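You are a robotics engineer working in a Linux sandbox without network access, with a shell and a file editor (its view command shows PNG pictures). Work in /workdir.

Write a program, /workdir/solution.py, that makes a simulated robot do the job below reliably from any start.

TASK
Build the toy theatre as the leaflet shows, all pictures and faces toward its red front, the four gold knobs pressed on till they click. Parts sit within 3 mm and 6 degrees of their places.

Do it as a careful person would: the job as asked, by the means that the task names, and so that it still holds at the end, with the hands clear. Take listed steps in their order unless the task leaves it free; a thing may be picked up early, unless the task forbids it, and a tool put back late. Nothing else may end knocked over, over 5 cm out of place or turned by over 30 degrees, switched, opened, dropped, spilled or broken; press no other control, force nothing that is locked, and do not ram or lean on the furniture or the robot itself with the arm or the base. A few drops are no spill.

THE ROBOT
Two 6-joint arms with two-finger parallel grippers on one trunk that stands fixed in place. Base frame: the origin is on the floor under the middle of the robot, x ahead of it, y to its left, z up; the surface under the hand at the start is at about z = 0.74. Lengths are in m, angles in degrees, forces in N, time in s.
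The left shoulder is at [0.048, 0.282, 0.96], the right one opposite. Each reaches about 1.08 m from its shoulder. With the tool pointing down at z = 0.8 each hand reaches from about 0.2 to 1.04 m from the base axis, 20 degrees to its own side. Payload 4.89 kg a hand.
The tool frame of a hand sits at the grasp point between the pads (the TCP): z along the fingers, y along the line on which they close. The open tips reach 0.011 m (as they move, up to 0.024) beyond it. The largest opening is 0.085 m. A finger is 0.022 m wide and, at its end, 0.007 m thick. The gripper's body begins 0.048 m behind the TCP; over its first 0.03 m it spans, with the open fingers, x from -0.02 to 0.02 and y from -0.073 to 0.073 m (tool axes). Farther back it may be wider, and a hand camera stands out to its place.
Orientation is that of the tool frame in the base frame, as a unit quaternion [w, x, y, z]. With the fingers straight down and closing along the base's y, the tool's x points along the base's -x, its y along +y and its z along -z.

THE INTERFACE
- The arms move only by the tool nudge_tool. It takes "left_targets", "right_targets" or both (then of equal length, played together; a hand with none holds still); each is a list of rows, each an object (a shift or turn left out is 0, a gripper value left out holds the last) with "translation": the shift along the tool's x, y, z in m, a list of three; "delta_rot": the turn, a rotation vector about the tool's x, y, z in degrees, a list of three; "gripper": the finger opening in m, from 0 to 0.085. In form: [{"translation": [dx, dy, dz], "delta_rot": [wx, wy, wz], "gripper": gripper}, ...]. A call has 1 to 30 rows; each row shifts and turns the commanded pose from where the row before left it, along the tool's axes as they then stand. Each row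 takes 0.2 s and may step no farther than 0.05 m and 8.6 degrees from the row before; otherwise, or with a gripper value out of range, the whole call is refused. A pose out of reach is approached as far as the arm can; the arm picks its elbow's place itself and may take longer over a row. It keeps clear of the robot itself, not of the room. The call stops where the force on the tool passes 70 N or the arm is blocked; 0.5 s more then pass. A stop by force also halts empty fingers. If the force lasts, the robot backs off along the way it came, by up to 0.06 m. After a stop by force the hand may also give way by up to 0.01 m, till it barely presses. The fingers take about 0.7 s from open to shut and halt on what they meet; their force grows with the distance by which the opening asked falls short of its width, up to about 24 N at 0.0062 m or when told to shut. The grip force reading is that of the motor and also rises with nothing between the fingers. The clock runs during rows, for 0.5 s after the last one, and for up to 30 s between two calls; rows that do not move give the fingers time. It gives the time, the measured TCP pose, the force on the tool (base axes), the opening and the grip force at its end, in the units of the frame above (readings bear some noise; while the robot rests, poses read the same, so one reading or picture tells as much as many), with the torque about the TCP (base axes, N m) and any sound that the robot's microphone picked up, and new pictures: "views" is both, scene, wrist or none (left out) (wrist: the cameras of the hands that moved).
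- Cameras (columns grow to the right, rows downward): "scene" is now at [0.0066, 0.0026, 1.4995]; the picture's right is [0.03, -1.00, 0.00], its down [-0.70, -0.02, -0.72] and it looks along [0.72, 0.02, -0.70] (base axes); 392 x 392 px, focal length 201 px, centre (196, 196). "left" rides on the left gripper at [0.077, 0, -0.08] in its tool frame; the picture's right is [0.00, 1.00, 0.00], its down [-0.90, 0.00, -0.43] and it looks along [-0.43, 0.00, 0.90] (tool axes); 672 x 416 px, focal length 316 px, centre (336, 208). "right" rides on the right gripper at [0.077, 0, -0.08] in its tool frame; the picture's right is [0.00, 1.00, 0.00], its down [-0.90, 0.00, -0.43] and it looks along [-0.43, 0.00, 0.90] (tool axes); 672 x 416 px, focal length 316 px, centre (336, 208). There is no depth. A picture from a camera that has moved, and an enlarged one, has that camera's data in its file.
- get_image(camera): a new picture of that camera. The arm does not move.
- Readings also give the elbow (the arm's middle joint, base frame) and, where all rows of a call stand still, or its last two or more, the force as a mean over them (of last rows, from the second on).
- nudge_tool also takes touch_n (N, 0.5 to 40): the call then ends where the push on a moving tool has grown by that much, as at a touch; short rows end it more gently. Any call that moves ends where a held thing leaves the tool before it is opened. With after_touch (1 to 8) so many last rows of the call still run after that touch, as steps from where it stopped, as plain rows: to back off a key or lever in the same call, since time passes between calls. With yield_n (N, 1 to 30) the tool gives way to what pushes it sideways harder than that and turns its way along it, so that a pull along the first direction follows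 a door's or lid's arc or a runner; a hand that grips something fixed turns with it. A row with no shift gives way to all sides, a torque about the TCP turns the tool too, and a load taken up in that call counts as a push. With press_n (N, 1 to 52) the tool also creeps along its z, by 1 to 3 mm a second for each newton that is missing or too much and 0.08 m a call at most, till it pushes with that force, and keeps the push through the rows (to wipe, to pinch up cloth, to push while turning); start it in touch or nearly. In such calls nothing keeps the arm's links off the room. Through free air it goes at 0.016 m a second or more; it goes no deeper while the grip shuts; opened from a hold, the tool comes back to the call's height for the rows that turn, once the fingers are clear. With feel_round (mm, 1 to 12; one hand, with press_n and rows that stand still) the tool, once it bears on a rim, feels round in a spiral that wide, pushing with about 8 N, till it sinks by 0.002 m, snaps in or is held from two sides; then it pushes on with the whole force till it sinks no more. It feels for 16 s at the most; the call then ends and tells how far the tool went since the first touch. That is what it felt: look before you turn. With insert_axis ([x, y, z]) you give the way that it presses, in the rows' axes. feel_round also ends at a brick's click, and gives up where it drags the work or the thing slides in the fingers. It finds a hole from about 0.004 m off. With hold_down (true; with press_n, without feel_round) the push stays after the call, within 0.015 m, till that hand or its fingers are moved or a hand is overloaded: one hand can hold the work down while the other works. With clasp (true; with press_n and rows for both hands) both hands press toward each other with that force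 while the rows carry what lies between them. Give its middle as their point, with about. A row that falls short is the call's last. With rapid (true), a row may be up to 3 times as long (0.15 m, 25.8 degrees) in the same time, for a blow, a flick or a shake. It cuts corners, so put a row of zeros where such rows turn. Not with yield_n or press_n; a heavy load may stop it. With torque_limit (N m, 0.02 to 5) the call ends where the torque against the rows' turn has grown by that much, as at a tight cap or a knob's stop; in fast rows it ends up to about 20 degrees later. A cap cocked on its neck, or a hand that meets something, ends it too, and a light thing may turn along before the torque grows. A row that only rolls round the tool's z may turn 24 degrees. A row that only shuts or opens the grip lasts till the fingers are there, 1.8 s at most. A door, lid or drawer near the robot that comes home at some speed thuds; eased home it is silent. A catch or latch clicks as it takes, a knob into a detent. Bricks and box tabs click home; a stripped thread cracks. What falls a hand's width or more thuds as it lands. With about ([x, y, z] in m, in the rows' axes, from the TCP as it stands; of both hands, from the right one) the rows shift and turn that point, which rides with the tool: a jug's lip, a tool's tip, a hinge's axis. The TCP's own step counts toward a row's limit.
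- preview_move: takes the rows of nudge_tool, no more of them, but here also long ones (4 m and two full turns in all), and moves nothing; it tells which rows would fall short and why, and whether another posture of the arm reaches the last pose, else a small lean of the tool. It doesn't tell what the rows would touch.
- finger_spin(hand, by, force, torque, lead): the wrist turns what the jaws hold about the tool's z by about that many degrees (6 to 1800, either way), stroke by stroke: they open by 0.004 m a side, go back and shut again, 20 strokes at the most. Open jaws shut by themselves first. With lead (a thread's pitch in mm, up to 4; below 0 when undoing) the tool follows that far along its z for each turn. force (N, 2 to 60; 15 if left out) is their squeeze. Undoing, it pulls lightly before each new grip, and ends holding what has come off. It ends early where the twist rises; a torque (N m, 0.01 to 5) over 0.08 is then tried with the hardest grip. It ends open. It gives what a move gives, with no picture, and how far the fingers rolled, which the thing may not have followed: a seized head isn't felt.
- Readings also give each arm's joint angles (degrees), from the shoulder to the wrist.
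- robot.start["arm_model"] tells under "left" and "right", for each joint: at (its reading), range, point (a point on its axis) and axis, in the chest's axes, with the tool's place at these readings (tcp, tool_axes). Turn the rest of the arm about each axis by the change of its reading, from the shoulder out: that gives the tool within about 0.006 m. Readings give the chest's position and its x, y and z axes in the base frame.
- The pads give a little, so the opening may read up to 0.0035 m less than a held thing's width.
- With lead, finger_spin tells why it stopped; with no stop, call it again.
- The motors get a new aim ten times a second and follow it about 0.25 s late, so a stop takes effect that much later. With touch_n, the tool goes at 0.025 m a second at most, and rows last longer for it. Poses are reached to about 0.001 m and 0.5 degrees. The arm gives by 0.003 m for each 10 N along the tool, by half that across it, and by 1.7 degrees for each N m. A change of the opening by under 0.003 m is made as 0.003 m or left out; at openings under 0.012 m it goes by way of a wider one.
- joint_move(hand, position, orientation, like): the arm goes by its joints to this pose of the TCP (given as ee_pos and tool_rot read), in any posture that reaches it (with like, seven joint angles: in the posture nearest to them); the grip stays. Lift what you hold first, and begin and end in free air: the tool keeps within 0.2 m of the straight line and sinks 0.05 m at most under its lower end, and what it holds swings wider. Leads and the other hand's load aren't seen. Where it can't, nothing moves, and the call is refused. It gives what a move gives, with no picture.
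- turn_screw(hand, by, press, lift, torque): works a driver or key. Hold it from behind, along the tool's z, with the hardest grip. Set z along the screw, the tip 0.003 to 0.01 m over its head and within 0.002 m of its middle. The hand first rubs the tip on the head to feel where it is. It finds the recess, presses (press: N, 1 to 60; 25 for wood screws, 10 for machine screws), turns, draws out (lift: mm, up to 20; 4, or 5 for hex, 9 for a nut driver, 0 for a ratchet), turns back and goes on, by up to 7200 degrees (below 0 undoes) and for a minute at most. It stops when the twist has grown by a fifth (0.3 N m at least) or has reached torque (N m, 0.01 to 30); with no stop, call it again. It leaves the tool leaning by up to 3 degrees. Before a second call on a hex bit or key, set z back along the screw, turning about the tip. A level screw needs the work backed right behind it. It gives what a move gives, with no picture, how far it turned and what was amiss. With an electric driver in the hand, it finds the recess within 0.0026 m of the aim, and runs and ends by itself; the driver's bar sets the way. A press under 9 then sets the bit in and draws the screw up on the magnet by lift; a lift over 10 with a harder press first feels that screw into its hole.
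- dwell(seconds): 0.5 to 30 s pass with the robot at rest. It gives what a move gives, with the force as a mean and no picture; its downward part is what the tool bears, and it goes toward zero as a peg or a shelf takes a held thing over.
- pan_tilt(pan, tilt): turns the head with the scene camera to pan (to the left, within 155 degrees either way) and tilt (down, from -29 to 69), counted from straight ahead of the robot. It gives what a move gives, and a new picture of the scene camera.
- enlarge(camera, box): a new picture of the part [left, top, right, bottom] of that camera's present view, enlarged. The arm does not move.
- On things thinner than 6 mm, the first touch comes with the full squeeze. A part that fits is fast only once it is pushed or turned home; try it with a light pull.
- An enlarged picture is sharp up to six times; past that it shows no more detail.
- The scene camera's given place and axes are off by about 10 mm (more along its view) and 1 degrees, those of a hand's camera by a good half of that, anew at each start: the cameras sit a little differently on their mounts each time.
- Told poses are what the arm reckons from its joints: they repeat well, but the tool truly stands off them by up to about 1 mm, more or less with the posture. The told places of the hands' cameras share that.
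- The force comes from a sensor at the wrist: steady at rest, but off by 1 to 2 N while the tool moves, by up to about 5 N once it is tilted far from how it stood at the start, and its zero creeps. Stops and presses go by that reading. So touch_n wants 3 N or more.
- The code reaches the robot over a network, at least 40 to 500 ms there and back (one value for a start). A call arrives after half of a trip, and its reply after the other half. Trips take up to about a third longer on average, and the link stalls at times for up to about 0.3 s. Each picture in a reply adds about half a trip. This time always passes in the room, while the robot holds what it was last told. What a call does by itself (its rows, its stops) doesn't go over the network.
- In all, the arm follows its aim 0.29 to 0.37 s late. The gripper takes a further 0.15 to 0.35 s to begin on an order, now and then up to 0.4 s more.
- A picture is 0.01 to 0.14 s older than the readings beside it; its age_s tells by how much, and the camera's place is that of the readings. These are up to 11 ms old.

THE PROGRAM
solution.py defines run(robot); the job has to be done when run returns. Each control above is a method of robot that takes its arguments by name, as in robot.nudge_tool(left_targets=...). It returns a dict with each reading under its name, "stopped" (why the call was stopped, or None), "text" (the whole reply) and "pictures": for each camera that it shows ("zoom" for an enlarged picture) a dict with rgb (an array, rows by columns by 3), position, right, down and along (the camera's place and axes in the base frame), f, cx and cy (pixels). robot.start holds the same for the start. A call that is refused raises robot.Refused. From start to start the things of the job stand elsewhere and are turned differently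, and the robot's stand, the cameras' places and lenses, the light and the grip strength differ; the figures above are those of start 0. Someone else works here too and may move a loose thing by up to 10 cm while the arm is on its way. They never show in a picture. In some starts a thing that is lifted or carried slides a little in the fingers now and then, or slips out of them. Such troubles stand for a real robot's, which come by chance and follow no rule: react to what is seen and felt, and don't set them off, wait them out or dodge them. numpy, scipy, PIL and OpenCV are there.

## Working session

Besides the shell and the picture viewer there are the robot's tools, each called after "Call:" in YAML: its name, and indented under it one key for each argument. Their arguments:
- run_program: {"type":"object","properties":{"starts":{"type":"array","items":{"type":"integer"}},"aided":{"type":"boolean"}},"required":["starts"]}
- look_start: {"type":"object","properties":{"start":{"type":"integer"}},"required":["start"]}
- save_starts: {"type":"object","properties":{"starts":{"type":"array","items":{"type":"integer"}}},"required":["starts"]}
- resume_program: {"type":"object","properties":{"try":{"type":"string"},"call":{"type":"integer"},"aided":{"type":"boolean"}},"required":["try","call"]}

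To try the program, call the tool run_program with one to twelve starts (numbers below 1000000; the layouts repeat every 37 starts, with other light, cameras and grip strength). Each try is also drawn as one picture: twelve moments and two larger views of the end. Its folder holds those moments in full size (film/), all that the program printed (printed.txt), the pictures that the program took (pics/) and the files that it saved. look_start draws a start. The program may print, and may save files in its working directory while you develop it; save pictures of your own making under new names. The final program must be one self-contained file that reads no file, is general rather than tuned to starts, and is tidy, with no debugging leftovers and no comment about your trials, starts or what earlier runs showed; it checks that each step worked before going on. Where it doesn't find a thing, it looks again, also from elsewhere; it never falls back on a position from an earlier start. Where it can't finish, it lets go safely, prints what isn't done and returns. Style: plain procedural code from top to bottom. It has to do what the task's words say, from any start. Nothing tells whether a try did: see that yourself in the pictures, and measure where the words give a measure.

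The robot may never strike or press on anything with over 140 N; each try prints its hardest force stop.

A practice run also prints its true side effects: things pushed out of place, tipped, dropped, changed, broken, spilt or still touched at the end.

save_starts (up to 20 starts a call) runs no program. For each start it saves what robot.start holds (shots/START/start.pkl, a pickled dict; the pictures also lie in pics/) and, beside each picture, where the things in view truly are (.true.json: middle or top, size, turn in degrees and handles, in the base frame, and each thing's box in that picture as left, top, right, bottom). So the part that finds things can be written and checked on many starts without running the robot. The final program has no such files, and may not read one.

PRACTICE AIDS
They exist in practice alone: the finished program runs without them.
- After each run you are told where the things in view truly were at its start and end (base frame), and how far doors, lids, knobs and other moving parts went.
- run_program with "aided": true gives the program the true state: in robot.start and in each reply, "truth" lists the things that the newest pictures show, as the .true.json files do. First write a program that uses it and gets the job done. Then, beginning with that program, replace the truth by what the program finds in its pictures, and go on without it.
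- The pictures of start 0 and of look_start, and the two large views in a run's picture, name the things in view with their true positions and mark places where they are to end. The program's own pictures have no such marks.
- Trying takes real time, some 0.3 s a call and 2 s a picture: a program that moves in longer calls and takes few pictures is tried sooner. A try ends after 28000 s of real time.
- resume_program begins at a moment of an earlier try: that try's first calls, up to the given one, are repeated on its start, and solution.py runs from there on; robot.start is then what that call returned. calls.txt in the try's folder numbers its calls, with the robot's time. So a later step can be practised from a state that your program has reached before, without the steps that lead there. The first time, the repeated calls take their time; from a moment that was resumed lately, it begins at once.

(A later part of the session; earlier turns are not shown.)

```bash
cd /workdir; ls; wc -l src/*; ls dev; ls runs | tail -12
```

```text
build.py
dev
pics
runs
shots
solution.py
src
src_022
src_023
start0
   242 src/a_shapes.py
   348 src/b_arm.py
   424 src/c_vision.py
   130 src/d_survey.py
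   165 src/e_plan.py
   368 src/f_skills.py
   179 src/g_room.py
   252 src/h_search.py
   237 src/i_rescue.py
   114 src/y_main.py
   112 src/z_debug.py
  2571 total
a.py
b.py
base.py
bs.py
cal0.pkl
cal0.py
cal13.pkl
cases
common7.py
dh.py
ds.py
dv.py
e1.py
e10.py
e2.py
e3.py
e4.py
e5.py
e6.py
e7.py
e8.py
e9.py
f1.py
f2.py
f3.py
f4.py
f5.py
gt.py
gt2.py
gt_00.pkl
gt_01.pkl
gt_02.pkl
gt_03.pkl
gt_04.pkl
gt_05.pkl
gt_06.pkl
gt_07.pkl
gt_08.pkl
gt_09.pkl
gt_10.pkl
gt_11.pkl
gt_13.pkl
gt_14.pkl
gt_15.pkl
gt_16.pkl
gt_17.pkl
gt_18.pkl
gt_19.pkl
gt_20.pkl
gt_21.pkl
h1.py
lay.py
layouts.pkl
lg.py
lib.py
ln.py
lr.py
mk.py
mont.py
o1.py
p1.py
p2.py
p3.py
pm.py
r1.py
r2.py
r3.py
rd.py
rect.py
rem.py
rs.py
s1.txt
s2.txt
seated.py
sh.py
sim.py
sub.py
sub.py.bak
t1.py
t10.py
t11.py
t12.py
t13.py
t2.py
t3.py
t4.py
t5.py
t6.py
t7.py
t8.py
t9.py
v1.py
v10.py
v11.py
v12.py
v13.py
v14.py
v15.py
v16.py
v17.py
v2.py
v3.py
v4.py
v5.py
v6.py
v7.py
v8.py
v9.py
vis0.py
w1.py
world13.pkl
x_drop.py
x_feel.py
ds_10.jpg
ds_11.jpg
ds_12.jpg
ds_13.jpg
ds_14.jpg
ds_15.jpg
ds_16.jpg
ds_17.jpg
ds_18.jpg
ds_19.jpg
ds_20.jpg
ds_21.jpg
```

```bash
cd /workdir/src; cat a_shapes.py b_arm.py
```

```text
"""Builds the toy theatre of the leaflet with two arms and their hand cameras.

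Every thing on the table is a set of convex solids with a pose. The same solids are used to find
the thing in pictures, to keep the hands clear of it and to check where it came to sit.
Shapes are given in mm, everything else is in m and degrees. A thing's x runs to the right as seen
from its front, its y to the back, its z up from its foot.
"""
import itertools
import math

import cv2
import numpy as np
from scipy import ndimage
from scipy.spatial import ConvexHull, cKDTree
from scipy.spatial.transform import Rotation

TABLE = 0.740
GREY, WOOD, RED, PINK, PURPLE, BLUE, GREEN, DARK = range(8)

things = {}
lost = {}
hands = {"left": {"side": 1}, "right": {"side": -1}}
link = {}
chance = np.random.default_rng(1)


# ---------------------------------------------------------------- poses

def shift(x=0.0, y=0.0, z=0.0):
    pose = np.eye(4)
    pose[:3, 3] = x, y, z
    return pose


def turn(x=0.0, y=0.0, z=0.0):
    pose = np.eye(4)
    pose[:3, :3] = cv2.Rodrigues(np.radians([x, y, z], dtype=float))[0]
    return pose


def mm(x=0.0, y=0.0, z=0.0):
    return shift(x / 1000, y / 1000, z / 1000)


def inverse(pose):
    return np.linalg.inv(pose)


def carry(pose, points):
    return points @ pose[:3, :3].T + pose[:3, 3]


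def rotation_of(pose):
    return Rotation.from_matrix(pose[:3, :3]).as_rotvec(degrees=True)


def heading(pose):
    return math.degrees(math.atan2(pose[1, 0], pose[0, 0]))


def tilt(pose):
    return math.degrees(math.acos(min(1.0, max(-1.0, pose[2, 2]))))


def wrap(degrees):
    return (degrees + 180) % 360 - 180


def length(vectors):
    return np.linalg.norm(vectors, axis=-1)


UP, DOWN = np.array([0, 0, 1.0]), turn(y=180)


# ---------------------------------------------------------------- shapes

def solid(corners, colour, front=None):
    """A convex solid: corners, face planes, face colours, and edges with their two faces."""
    corners = np.array(corners, float) / 1000
    hull = ConvexHull(corners)
    planes, face = np.unique(hull.equations.round(6) + 0.0, axis=0, return_inverse=True)
    face = face.ravel()
    edges = [(*np.delete(hull.simplices[i], k), face[i], face[j])
             for i, around in enumerate(hull.neighbors) for k, j in enumerate(around) if face[i] < face[j]]
    colours = np.where(planes[:, 1] < -0.99, colour if front is None else front, colour)
    middle = (corners.min(0) + corners.max(0)) / 2
    return {"corners": corners, "planes": planes, "colours": colours, "edges": np.array(edges),
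            "triangles": corners[hull.simplices], "middle": middle, "radius": length(corners - middle).max()}


def box(x, y, z, colour, front=None):
    return solid(list(itertools.product(x, y, z)), colour, front)


def lathe(profile, colour, x=0, y=0, sides=24):
    angles = np.arange(sides) * 2 * np.pi / sides
    return solid([(x + r * np.cos(a), y + r * np.sin(a), z) for r, z in profile for a in angles], colour)


def flat(outline, front):
    return solid([(side * x, y, z) for x, z in outline for side in (-1, 1) for y in (-2, 2)], WOOD, front)


def arc(wide, high, z, first=0, last=90, steps=7):
    angles = np.radians(np.linspace(first, last, steps))
    return list(zip(wide * np.cos(angles), z + high * np.sin(angles)))


def tab(half, top=14):
    return flat([(half - 1.5, 0), (half, 1.5), (half, top)], WOOD)


def paint(outline, colour, x=0):
    """A patch of a flat's picture."""
    return solid([(x + side * u, y, z) for u, z in outline for side in (-1, 1) for y in (-2.05, -2)], colour)


def dot(x, z, radius, colour):
    return paint(arc(radius, radius, z, -90, 90), colour, x)


def doll(colour, *headwear):
    return [lathe([(11, 0), (12, 1), (12, 14), (9.3, 29), (6, 33)], colour),
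            lathe(arc(9.3, 9.3, 41, -65, 75, 6), WOOD, sides=16), *headwear]


def bar():
    return [box((-127, 127), (-11, 11), (0, 10), BLUE),
            *[lathe([(3.5, -0.05), (3.5, 10.05)], DARK, x, sides=12) for x in (-115, 115)]]


def printed(across, up, colour):
    """A patch on the leaflet's sloping face."""
    return solid([(x, u * 150 / 304.5, u * 265 / 304.5 + z) for x in across for u in up for z in (0, 0.2)], colour)


def shape(solids, spacing=0.004):
    """A thing's solids, the most telling one first, with a cloud of points over their surface."""
    cloud = []
    for a, b, c in np.concatenate([s["triangles"] for s in solids]):
        steps = int(max(length(b - a), length(c - a), length(c - b)) / spacing * 1.5) + 1
        u, v = np.array([(i, j) for i in range(steps + 1) for j in range(steps + 1 - i)]).T / steps
        cloud.append(a + u[:, None] * (b - a) + v[:, None] * (c - a))
    corners = np.concatenate([s["corners"] for s in solids])
    cloud = np.concatenate([corners, *cloud])
    cloud = cloud[np.unique((cloud / spacing).round(), axis=0, return_index=True)[1]]
    middle = (corners.min(0) + corners.max(0)) / 2
    return {"solids": solids, "cloud": cloud, "corners": corners, "middle": middle,
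            "radius": length(corners - middle).max()}


STAGE_TOP, RACK_TOP, SOCKET, PEG = 26, 17, 14, 10
SLOTS = {"backdrop": (0, 64, 75), "hill": (0, 34, 60), "fir": (-66, 7, 13), "apple tree": (66, 7, 13),
         "toadstool": (58, -24, 9), "left curtain": (-83, -62, 17), "right curtain": (83, -62, 17)}
PEGS = {"green doll": (18, -52), "wizard": (-4, -2), "queen": (-40, -35)}
HOLES = {"back left": (-115, 65), "back right": (115, 65), "front left": (-115, -65), "front right": (115, -65)}
IN_RACK = {"left rack": {"toadstool": (0, -105), "hill": (0, -40), "fir": (-50, 30), "apple tree": (50, 30),
                         "backdrop": (0, 105)},
           "right rack": {"curtain 1": (-50, 40), "curtain 2": (50, 40), "post 1": (-75, -40),
                          "post 2": (-25, -40), "post 3": (25, -40), "post 4": (75, -40)}}
PARTS = ["gable", "back bar", *IN_RACK["left rack"], *IN_RACK["right rack"], *PEGS, "knob 1", "knob 2", "knob 3", "knob 4"]
INLAY = (STAGE_TOP, STAGE_TOP + 0.05)


def rack(deep, places):
    """A rack's board; its slots have no edges to look for, since its parts hide them at first."""
    slots = [lathe([(7.5, RACK_TOP), (7.5, RACK_TOP + 0.05)], DARK, x, y, 12) if "post" in part else
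             box(x + np.array([-1, 1]) * SLOTS.get(part, SLOTS["left curtain"])[2], (y - 2.3, y + 2.3),
                 (RACK_TOP, RACK_TOP + 0.05), DARK) for part, (x, y) in places.items()]
    return shape([box((-105, 105), (-deep, deep), (0, RACK_TOP), WOOD),
                  *[{**slot, "edges": slot["edges"][:0]} for slot in slots]])


SHAPES = {
    "stage": shape([box((-130, 130), (-73, 80), (0, STAGE_TOP), WOOD),
                    box((-130, 130), (-80, -73), (0, STAGE_TOP), RED),
                    *[box((x - half - 0.2, x + half + 0.2), (y - 2, y + 2), INLAY, DARK)
                      for x, y, half in SLOTS.values()],
                    *[lathe([(6.8, z) for z in INLAY], DARK, x, y, 20) for x, y in HOLES.values()],
                    *[lathe([(2.6, STAGE_TOP), (2.6, STAGE_TOP + PEG)], WOOD, x, y, 12)
                      for x, y in PEGS.values()]]),
    "left rack": rack(125, IN_RACK["left rack"]),
    "right rack": rack(62.5, IN_RACK["right rack"]),
    "leaflet": shape([printed((66, 181), (20, 70), WOOD), printed((66, 181), (9, 20), BLUE),
                      printed((66, 181), (70, 81), BLUE),
                      solid([(x, y, z) for x in (-210, 210) for y, z in ((0, 0), (150, 265), (195, 0))], GREY)], 0.01),
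    "other work": shape([box((-1600, -1120), (0, 400), (0, 30), GREY), box((-1600, -1230), (400, 650), (0, 270), GREY)], 0.03),
    "green doll": shape(doll(GREEN, lathe(arc(9.8, 9.8, 42.5, 10, 80, 4), WOOD, sides=16))),
    "wizard": shape(doll(PURPLE, lathe([(10.5, 45.5), (10.5, 47)], PURPLE),
                         lathe([(7.5, 47), (0.5, 64)], PURPLE, sides=16))),
    "queen": shape(doll(PINK, lathe([(7.5, 47), (8.5, 55)], WOOD, sides=16))),
    "toadstool": shape([flat(arc(19, 20, 35), RED), tab(9, 35), paint([(9, 14), (9, 35)], GREY)]),
    "hill": shape([flat([(95, 14), *arc(95, 28, 26, steps=9)], GREEN), tab(60),
                   solid([(x, y, z) for x, z in ((-20, 14), (16, 14), (0.5, 53.8), (-9.5, 53.8)) for y in (-2.05, -2)], WOOD),
                   *[dot(x, z, 3.3, DARK) for x, z in ((-70, 26), (-50, 36), (-35, 23), (35, 34), (52, 23), (72, 30))]]),
    "fir": shape([flat([(21.6, 54), (11.2, 81)], GREEN), flat([(28, 26), (17.6, 54)], GREEN),
                  flat([(15.2, 81), (2, 110)], GREEN), tab(13, 26), paint([(13, 14), (13, 26)], DARK)]),
    "apple tree": shape([flat(arc(28, 35, 73, -90, 90, 13), GREEN), tab(13, 45), paint([(13, 14), (13, 38)], DARK)]),
    "curtain": shape([flat([(20, 14), (20, 132)], RED), tab(17),
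                      *[paint([(20, low), (20, high)], WOOD) for low, high in ((14, 20), (52.5, 59.2))]]),
    "backdrop": shape([flat([(95, 14), (95, 124)], BLUE), tab(75), paint([(19, 14), (19, 76)], GREY, -5),
                       *[paint([(8, 14), (8, 86)], GREY, x) for x in (-32, 22)], dot(55, 97, 15, WOOD),
                       *[paint([(11, 86), (0, 104)], RED, x) for x in (-32, 22)]]),
    "post": shape([lathe([(6, 0), (7, 1), (7, 145)], GREY), lathe([(3, 145), (3, 161.5), (2, 163)], WOOD, sides=16)]),
    "back bar": shape(bar()),
    "gable": shape([*bar(), flat(arc(88, 42, 10, steps=9), WOOD), paint(arc(79, 32, 13.5, steps=9), BLUE)]),
    "knob": shape([lathe([(8, 0), (9, 1), (9, 12), (6.5, 17.5), (2, 20)], WOOD)]),
}


def kind_of(name):
    return name.rstrip("1234 ")


def shape_of(name):
    return SHAPES[kind_of(name)]


def pose_of(name):
    return things[name]["pose"]


def middle_of(name):
    return carry(pose_of(name), shape_of(name)["middle"])


def top_of(name):
    return carry(pose_of(name), shape_of(name)["corners"])[:, 2].max()


def riders(name):
    """The thing and all that sits in or on it."""
    return [name, *[rider for other in things if things[other].get("on") == name for rider in riders(other)]]


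def relocate(name, pose):
    change = pose @ inverse(pose_of(name))
    for rider in riders(name):
        things[rider]["pose"] = change @ pose_of(rider)


# ---------------------------------------------------------------- the arms and what they may touch

TRAVEL_GAP, WIDE_GAP = 0.012, 0.022
TRAVEL_FLOOR = TABLE + 0.08
gripper_shapes = {}


def fingertip(opening):
    """How far the tips reach beyond the TCP, from the finger's linkage."""
    return (math.sqrt(57.5 ** 2 - (opening * 500 - 5.5) ** 2) - 33) / 1000


def gripper(opening):
    width = round(opening * 1000)
    if width not in gripper_shapes:
        y, tip, shut = width / 2, fingertip(width / 1000) * 1000, 1 - width / 85
        solids = [box((-20, 20), (-42, 42), (-104, -48), DARK), lathe([(39, -242), (39, -100)], DARK, sides=12),
                  box((-56, -36), (-18, 18), (-122, -83), DARK), box((36, 108), (-25, 25), (-128, -72), DARK)]
        knuckle = [(y + 1, tip - 39), (y + 13, tip - 41), (y + 31, tip - 47), (68 - 6 * shut, 24 * shut - 88),
                   (40, -100), (8, -78)]
        for side, x in itertools.product((-1, 1), [(-1, 1)]):
            solids += [solid([(i * a, side * b, tip - c) for i in x for a, c in ((8, 0), (11, 3), (11, 38))
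                              for b in (y, y + 7.5)], DARK),
                       box((-8, 8), (side * (y + 7), side * (y + 13)), (tip - 42, tip - 6), DARK),
                       solid([(i * 14, side * b, c) for i in x for b, c in knuckle], DARK),
                       solid([(i * 19.5, side * (b + j), c) for i in x for j in (-6, 6)
                              for b, c in ((y + 7.7, tip - 39), (13, -80))], DARK)]
        corners = np.concatenate([s["corners"] for s in solids])
        gripper_shapes[width] = {"solids": solids, "corners": corners, "middle": np.array([0, 0, -0.1]), "radius": 0.17}
    return gripper_shapes[width]


def shoulder(hand):
    return np.array([0.06, 0.42 * hands[hand]["side"], 0.96])


def posture(hand, tool):
    """Reach to spare (below 0: not reached), the tool's roll counted through, and balls round the links."""
    side, axis = hands[hand]["side"], tool[:3, 2]
    wrist = tool[:3, 3] - 0.242 * axis - shoulder(hand)
    out = math.hypot(wrist[0], wrist[1])
    if out < 0.2:
        return out - 0.21, 0.0, None
    swing = math.atan2(wrist[1], wrist[0]) + side * math.asin(0.134 / out)
    ahead, left = np.array([math.cos(swing), math.sin(swing), 0]), np.array([-math.sin(swing), math.cos(swing), 0])
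    pitch = math.atan2(-axis @ ahead, -axis[2])
    last = ahead * math.cos(pitch) - np.array([0, 0, math.sin(pitch)])
    bend = wrist - 0.1 * last
    u, v = bend @ ahead, bend[2]
    span = math.hypot(u, v)
    roll = math.degrees(math.atan2(tool[:3, 1] @ -last, tool[:3, 0] @ -last))
    if not 0.25 < span < 0.817 or abs(axis @ left) > 0.94 or abs(roll) > 170 or math.degrees(pitch) > 60:
        return min(0.817 - span, -0.001), math.degrees(swing) + roll, None
    raised = math.atan2(v, u) + math.acos((span ** 2 + 0.425 ** 2 - 0.392 ** 2) / (2 * span * 0.425))
    elbow = 0.425 * (ahead * math.cos(raised) + np.array([0, 0, math.sin(raised)]))
    forearm = u * ahead + np.array([0, 0, v])
    balls = [(wrist, 0.06), (bend, 0.06), (forearm, 0.06), ((bend + forearm) / 2, 0.05), (elbow, 0.06)]
    balls += [(elbow + k * (forearm - elbow), 0.045) for k in (0.2, 0.4, 0.6, 0.8)]
    balls += [(wrist + k * axis, 0.045) for k in (0.06, 0.12)]
    return 0.817 - span, math.degrees(swing) + roll, np.array([(*(c + shoulder(hand)), r) for c, r in balls])


def reaches(hand, tool, spare=0.006):
    return posture(hand, tool)[0] >= spare


def drawn_in(hand, tool, most=0.2):
    """The same pose, drawn toward the shoulder as far as it takes to reach it."""
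    way = shoulder(hand) - tool[:3, 3]
    for distance in np.arange(0, most, 0.01):
        nearer = shift(*way[:2] / length(way[:2]) * distance) @ tool
        if reaches(hand, nearer, 0.012):
            return nearer
    return tool


def other(hand):
    return "left" if hand == "right" else "right"


def arm_balls(hand, tool, *more):
    """Balls (middle and radius) round an arm's links, its gripper and its side of the trunk."""
    links = posture(hand, tool)[2]
    balls = [(*carry(tool, np.array(c) / 1000), r) for c, r in
             (((0, 0, -10), 0.05), ((0, 0, -70), 0.075), ((75, 0, -100), 0.045), *more)]
    balls += [(0.03, y * hands[hand]["side"], 0.96, 0.13) for y in (0, 0.2, 0.4)]
    return np.array(balls) if links is None else np.concatenate([links, balls])


def obstacles(hand, without=(), parked_other=False):
    """Points on all things, and balls round the other arm: as it stands, or parked with room kept below it."""
    idle = other(hand)
    points = [carry(pose_of(name), shape_of(name)["cloud"]) for name in things
              if name not in without and name != hands[hand].get("load")]
    return {"points": np.concatenate([np.zeros((0, 3)), *points]),
            "arm": arm_balls(idle, parking(idle), ((0, 0, 80), 0.07), ((0, 0, 160), 0.05)) if parked_other
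            else arm_balls(idle, hands[idle]["tool"])}


def gap(form, pose, points):
    """How far the nearest of the points is from a shape, counted up to 0.03 m."""
    points = points[length(points - carry(pose, form["middle"])) < form["radius"] + 0.03]
    points = carry(inverse(pose), points)
    least = 0.03
    for piece in form["solids"]:
        near = points[(np.abs(points - piece["middle"]) < np.ptp(piece["corners"], axis=0) / 2 + least).all(1)]
        if len(near):
            least = min(least, (near @ piece["planes"][:, :3].T + piece["planes"][:, 3]).max(1).min())
    return least


def clearance(hand, tool, opening, around, load=None, floor=TABLE):
    """The least gap of arm, gripper and load (its shape and pose in the tool) to anything."""
    balls = posture(hand, tool)[2]
    if balls is None:
        return -1.0
    bodies = [(gripper(opening), tool)] + ([(load[0], tool @ load[1])] if load else [])
    corners = np.concatenate([carry(pose, form["corners"]) for form, pose in bodies])
    gaps = [corners[:, 2].min() - floor, (balls[:, 2] - balls[:, 3]).min() - TABLE - 0.01]
    for wall in link["walls"]:
        gaps += [(corners @ wall[:3]).min() + wall[3], (balls[:, :3] @ wall[:3] - balls[:, 3]).min() + wall[3]]
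    own = np.concatenate([balls, [(*carry(tool, np.array([0.02, 0, -0.06])), 0.1)]])
    gaps.append((length(own[:, None, :3] - around["arm"][:, :3]) - own[:, 3:] - around["arm"][:, 3]).min() - 0.02)
    high = around["points"][around["points"][:, 2] > (balls[:, 2] - balls[:, 3]).min() - 0.04]
    if len(high):
        gaps.append((length(high[:, None] - balls[:, :3]) - balls[:, 3]).min())
    if load:
        gaps.append(gap(*bodies[1], around["arm"][:, :3]) if min(gaps) > 0 else -1.0)
    if min(gaps) > 0:
        gaps += [gap(form, pose, around["points"]) for form, pose in bodies]
    return min(gaps)


def holder():
    return next((hand for hand in hands if hands[hand]["load"]), None)


def load_of(hand):
    name = hands[hand].get("load")
    return (shape_of(name), hands[hand]["hold"]) if name else None


def lowest(tool, opening, load=None):
    low = carry(tool, gripper(opening)["corners"])[:, 2].min()
    return min(low, carry(tool @ load[1], load[0]["corners"])[:, 2].min()) if load else low


# ---------------------------------------------------------------- moving

def note(reply):
    """Takes over the readings of a reply; what a hand holds goes with it."""
    for hand, state in hands.items():
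        w, x, y, z = reply[hand + "_tool_rot"]
        state["tool"] = shift(*reply[hand + "_ee_pos"])
        state["tool"][:3, :3] = Rotation.from_quat([x, y, z, w]).as_matrix()
        state["opening"] = min(max(reply[hand + "_gripper_width"], 0.0), 0.085)
        state["force"] = np.array(reply[hand + "_contact_force"])
        if state.get("load"):
            relocate(state["load"], state["tool"] @ state["hold"])
    return reply


def send(hand, rows, **options):
    """Runs rows on one hand and tells why they were stopped, if they were."""
    for first in range(0, len(rows), 30):
        reply = note(link["robot"].nudge_tool(**{hand + "_targets": rows[first:first + 30]}, **options))
        link["heard"] = link.get("heard", "") + "".join(line for line in reply["text"].splitlines() if "heard" in line)
        if "left the tool" in (reply["stopped"] or ""):
            raise RuntimeError(f"the {hand} hand lost what it held")
        if reply["stopped"]:
            return reply["stopped"]
    return None


def rows_along(poses):
    steps = [inverse(a) @ b for a, b in zip(poses, poses[1:])]
    return [{"translation": step[:3, 3].tolist(), "delta_rot": rotation_of(step).tolist()} for step in steps]


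def coordinates(hand, tool):
    """Place, lean and roll: moving straight in these never turns the wrist through its stop."""
    axis = tool[:3, 2]
    lean = np.array([axis[1], -axis[0]])
    lean *= math.degrees(math.acos(min(1.0, -axis[2]))) / max(length(lean), 1e-9)
    roll, counted = heading(inverse(turn(*lean)) @ tool @ DOWN), posture(hand, tool)[1]
    return np.array([*tool[:3, 3], *lean, counted + wrap(roll - counted)])


def tool_at(c):
    return shift(*c[:3]) @ turn(*c[3:5]) @ turn(z=c[5]) @ DOWN


def between(a, b, step, degrees):
    count = int(max(length(b[:3] - a[:3]) / step, (length(b[3:5] - a[3:5]) + abs(b[5] - a[5])) / degrees)) + 1
    return [tool_at(a + (b - a) * k / count) for k in range(1, count + 1)]


def glide(hand, *stops, step=0.04, **options):
    """Moves straight from stop to stop, resting briefly at each corner."""
    here, rows = hands[hand]["tool"], []
    for stop in stops:
        rows += [{}] * (2 if rows else 0)
        rows += rows_along([here, *between(coordinates(hand, here), coordinates(hand, stop), step, 8)])
        here = stop
    return send(hand, rows, **options)


def routes(hand, goal, attempts):
    """Lists of stops that lead to the goal clear of everything, low and roomy ones first."""
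    start, opening, load, around = hands[hand]["tool"], hands[hand]["opening"], load_of(hand), obstacles(hand)
    rooms = [clearance(hand, pose, opening, around, load) for pose in (start, goal)]
    if not reaches(hand, goal, 0.003) or rooms[1] < 0.001:
        return
    room = min(TRAVEL_GAP, *rooms) - 0.002
    floor = min(TRAVEL_FLOOR, *[lowest(pose, opening, load) for pose in (start, goal)]) - 0.002

    def free(pose, wanted):
        afar = min(length(pose[:2, 3] - end[:2, 3]) for end in (start, goal)) > 0.05
        return (lowest(pose, opening, load) > (TRAVEL_FLOOR - 0.002 if afar else floor)
                and clearance(hand, pose, opening, around, load) > (wanted - 0.002 if afar else room))

    heights = sorted(itertools.product(np.arange(8) * 0.025, (WIDE_GAP, TRAVEL_GAP)), key=lambda h: h[0] - 6 * h[1])
    for attempt in range(attempts):
        higher, wanted = heights[(attempt - 1) % 16] if attempt else (0, WIDE_GAP)
        top = max(start[2, 3], goal[2, 3]) + higher
        stops = [shift(*chance.normal(0, 0.06 * (attempt > 16), 2), top - end[2, 3]) @ end for end in (start, goal)]
        stops = [*([drawn_in(hand, stop) for stop in stops] if attempt else []), goal]
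        stops = [b for a, b in zip([start, *stops], stops) if b is goal or np.abs(a - b).max() > 0.002]
        ends = [coordinates(hand, pose) for pose in (start, *stops)]
        if all(reaches(hand, stop, 0.003) for stop in stops) and all(
                free(pose, wanted) for a, b in zip(ends, ends[1:]) for pose in between(a, b, 0.015, 7)):
            yield stops


def joints_allow(hand, stops):
    """Asks the robot whether its arm can follow that way."""
    ends = [coordinates(hand, pose) for pose in (hands[hand]["tool"], *stops)]
    poses = [hands[hand]["tool"], *[pose for a, b in zip(ends, ends[1:]) for pose in between(a, b, 0.12, 35)]]
    return "would fall short" not in link["robot"].preview_move(**{hand + "_targets": rows_along(poses)[:30]})["text"]


def go(hand, goal, attempts=17):
    """Goes to the goal if there is a free way; tells whether there was."""
    stops = next((s for s in itertools.islice(routes(hand, goal, attempts), 4) if joints_allow(hand, s)), None)
    if stops is None:
        return False
    stopped = glide(hand, *stops)
    if stopped or length(hands[hand]["tool"][:3, 3] - goal[:3, 3]) > 0.008:
        raise RuntimeError(stopped or f"the {hand} hand fell short")
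    return True


def parking(hand):
    return shift(0.45, 0.56 if hand == "left" else -0.36, 1.10) @ DOWN


def parked(hand):
    return length(hands[hand]["tool"][:3, 3] - parking(hand)[:3, 3]) < 0.01


def park(hand):
    if not parked(hand):
        travel(hand, parking(hand))


def travel(hand, goal):
    """Goes to the goal on a free way; the other hand makes way if it has to."""
    idle = other(hand)
    if go(hand, goal):
        return
    for place in (parking(idle), shift(0.3, 0, 0.1) @ parking(idle), parking(idle)):
        if length((hands[idle]["tool"] - place)[:3, 3]) > 0.01:
            go(idle, place, 150)
        if go(hand, goal, 150):
            return
    raise RuntimeError(f"no free way for the {hand} hand")


def slide(hand, way, step=0.002, **options):
    """Shifts the tool in the base's axes, by whole millimetres as the arm does."""
    count = math.ceil(length(np.array(way)) / step - 0.01)
    steps = np.diff(np.outer(np.arange(count + 1) / max(count, 1), way).round(3), axis=0)
    return send(hand, [{"translation": (s @ hands[hand]["tool"][:3, :3]).tolist()} for s in steps], **options)


def rise(hand, height):
    """Draws the tool up, as far as the arm reaches; a pressed arm first unbends."""
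    goal = hands[hand]["tool"][2, 3] + height
    for _ in range(3):
        tool = hands[hand]["tool"]
        ways = [up for up in np.arange(goal - tool[2, 3], 0.002, -0.004) if reaches(hand, above(tool, up), 0.002)]
        if ways and slide(hand, way_up(tool) * ways[0], 0.006):
            raise RuntimeError(f"the {hand} hand was stopped on its way up")


def touch_down(hand, depth, force=4, up=UP):
    """Lowers the tool until it feels something twice at one height; tells whether it did within that depth."""
    goal, felt = hands[hand]["tool"][2, 3] - depth, math.inf
    while slide(hand, up * (goal - hands[hand]["tool"][2, 3]), 0.002, touch_n=force):
        height = hands[hand]["tool"][2, 3]
        if felt - height < 0.0015 or height < goal + 0.006:
            return True
        felt = height
        slide(hand, up * 0.002)
    return False


def way_up(tool):
    """The steepest way up on which a thing between the fingers stays between them, per metre of height."""
    way = UP - tool[:3, 1] * tool[2, 1] * (abs(tool[2, 1]) > 0.1)
    return way / way[2]


def above(tool, height):
    return shift(*way_up(tool) * height) @ tool


def come_down(hand, tool):
    """Lines the tool up over a pose and lowers it there, feeling for anything in the way."""
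    settle(hand, above(tool, hands[hand]["tool"][2, 3] - tool[2, 3]))
    if touch_down(hand, hands[hand]["tool"][2, 3] - tool[2, 3], 6, way_up(tool)):
        raise RuntimeError(f"the {hand} hand met something on its way down")


def settle(hand, tool, point=np.zeros(3)):
    """A short move that brings a point (in the tool's axes) as near to its place as the arm can."""
    change = inverse(hands[hand]["tool"]) @ tool
    if length(rotation_of(change)) > 0.4:
        glide(hand, tool, step=0.008)
    for _ in range(2):
        miss = carry(tool, point) - carry(hands[hand]["tool"], point)
        slide(hand, miss.round(3) * (np.abs(miss) > 0.00055), 0.008)
    if length(miss) > 0.006:
        raise RuntimeError(f"the {hand} hand does not get to its place")


def fingers(hand, opening):
    if opening == 0 or abs(opening - hands[hand]["opening"]) > 0.002:
        send(hand, [{"gripper": opening}])


def view_from(target, distance, bearing, slant):
    """The tool pose whose camera sees the target, clear of the fingers, along that bearing and slant."""
    tool = turn(z=bearing) @ turn(y=17 - slant) @ DOWN
    sight = tool[:3, :3] @ np.array([-math.sin(math.radians(17)), 0, math.cos(math.radians(17))])
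    return shift(*(target - distance * sight - tool[:3, :3] @ np.array([0.077, 0, -0.08]))) @ tool
```

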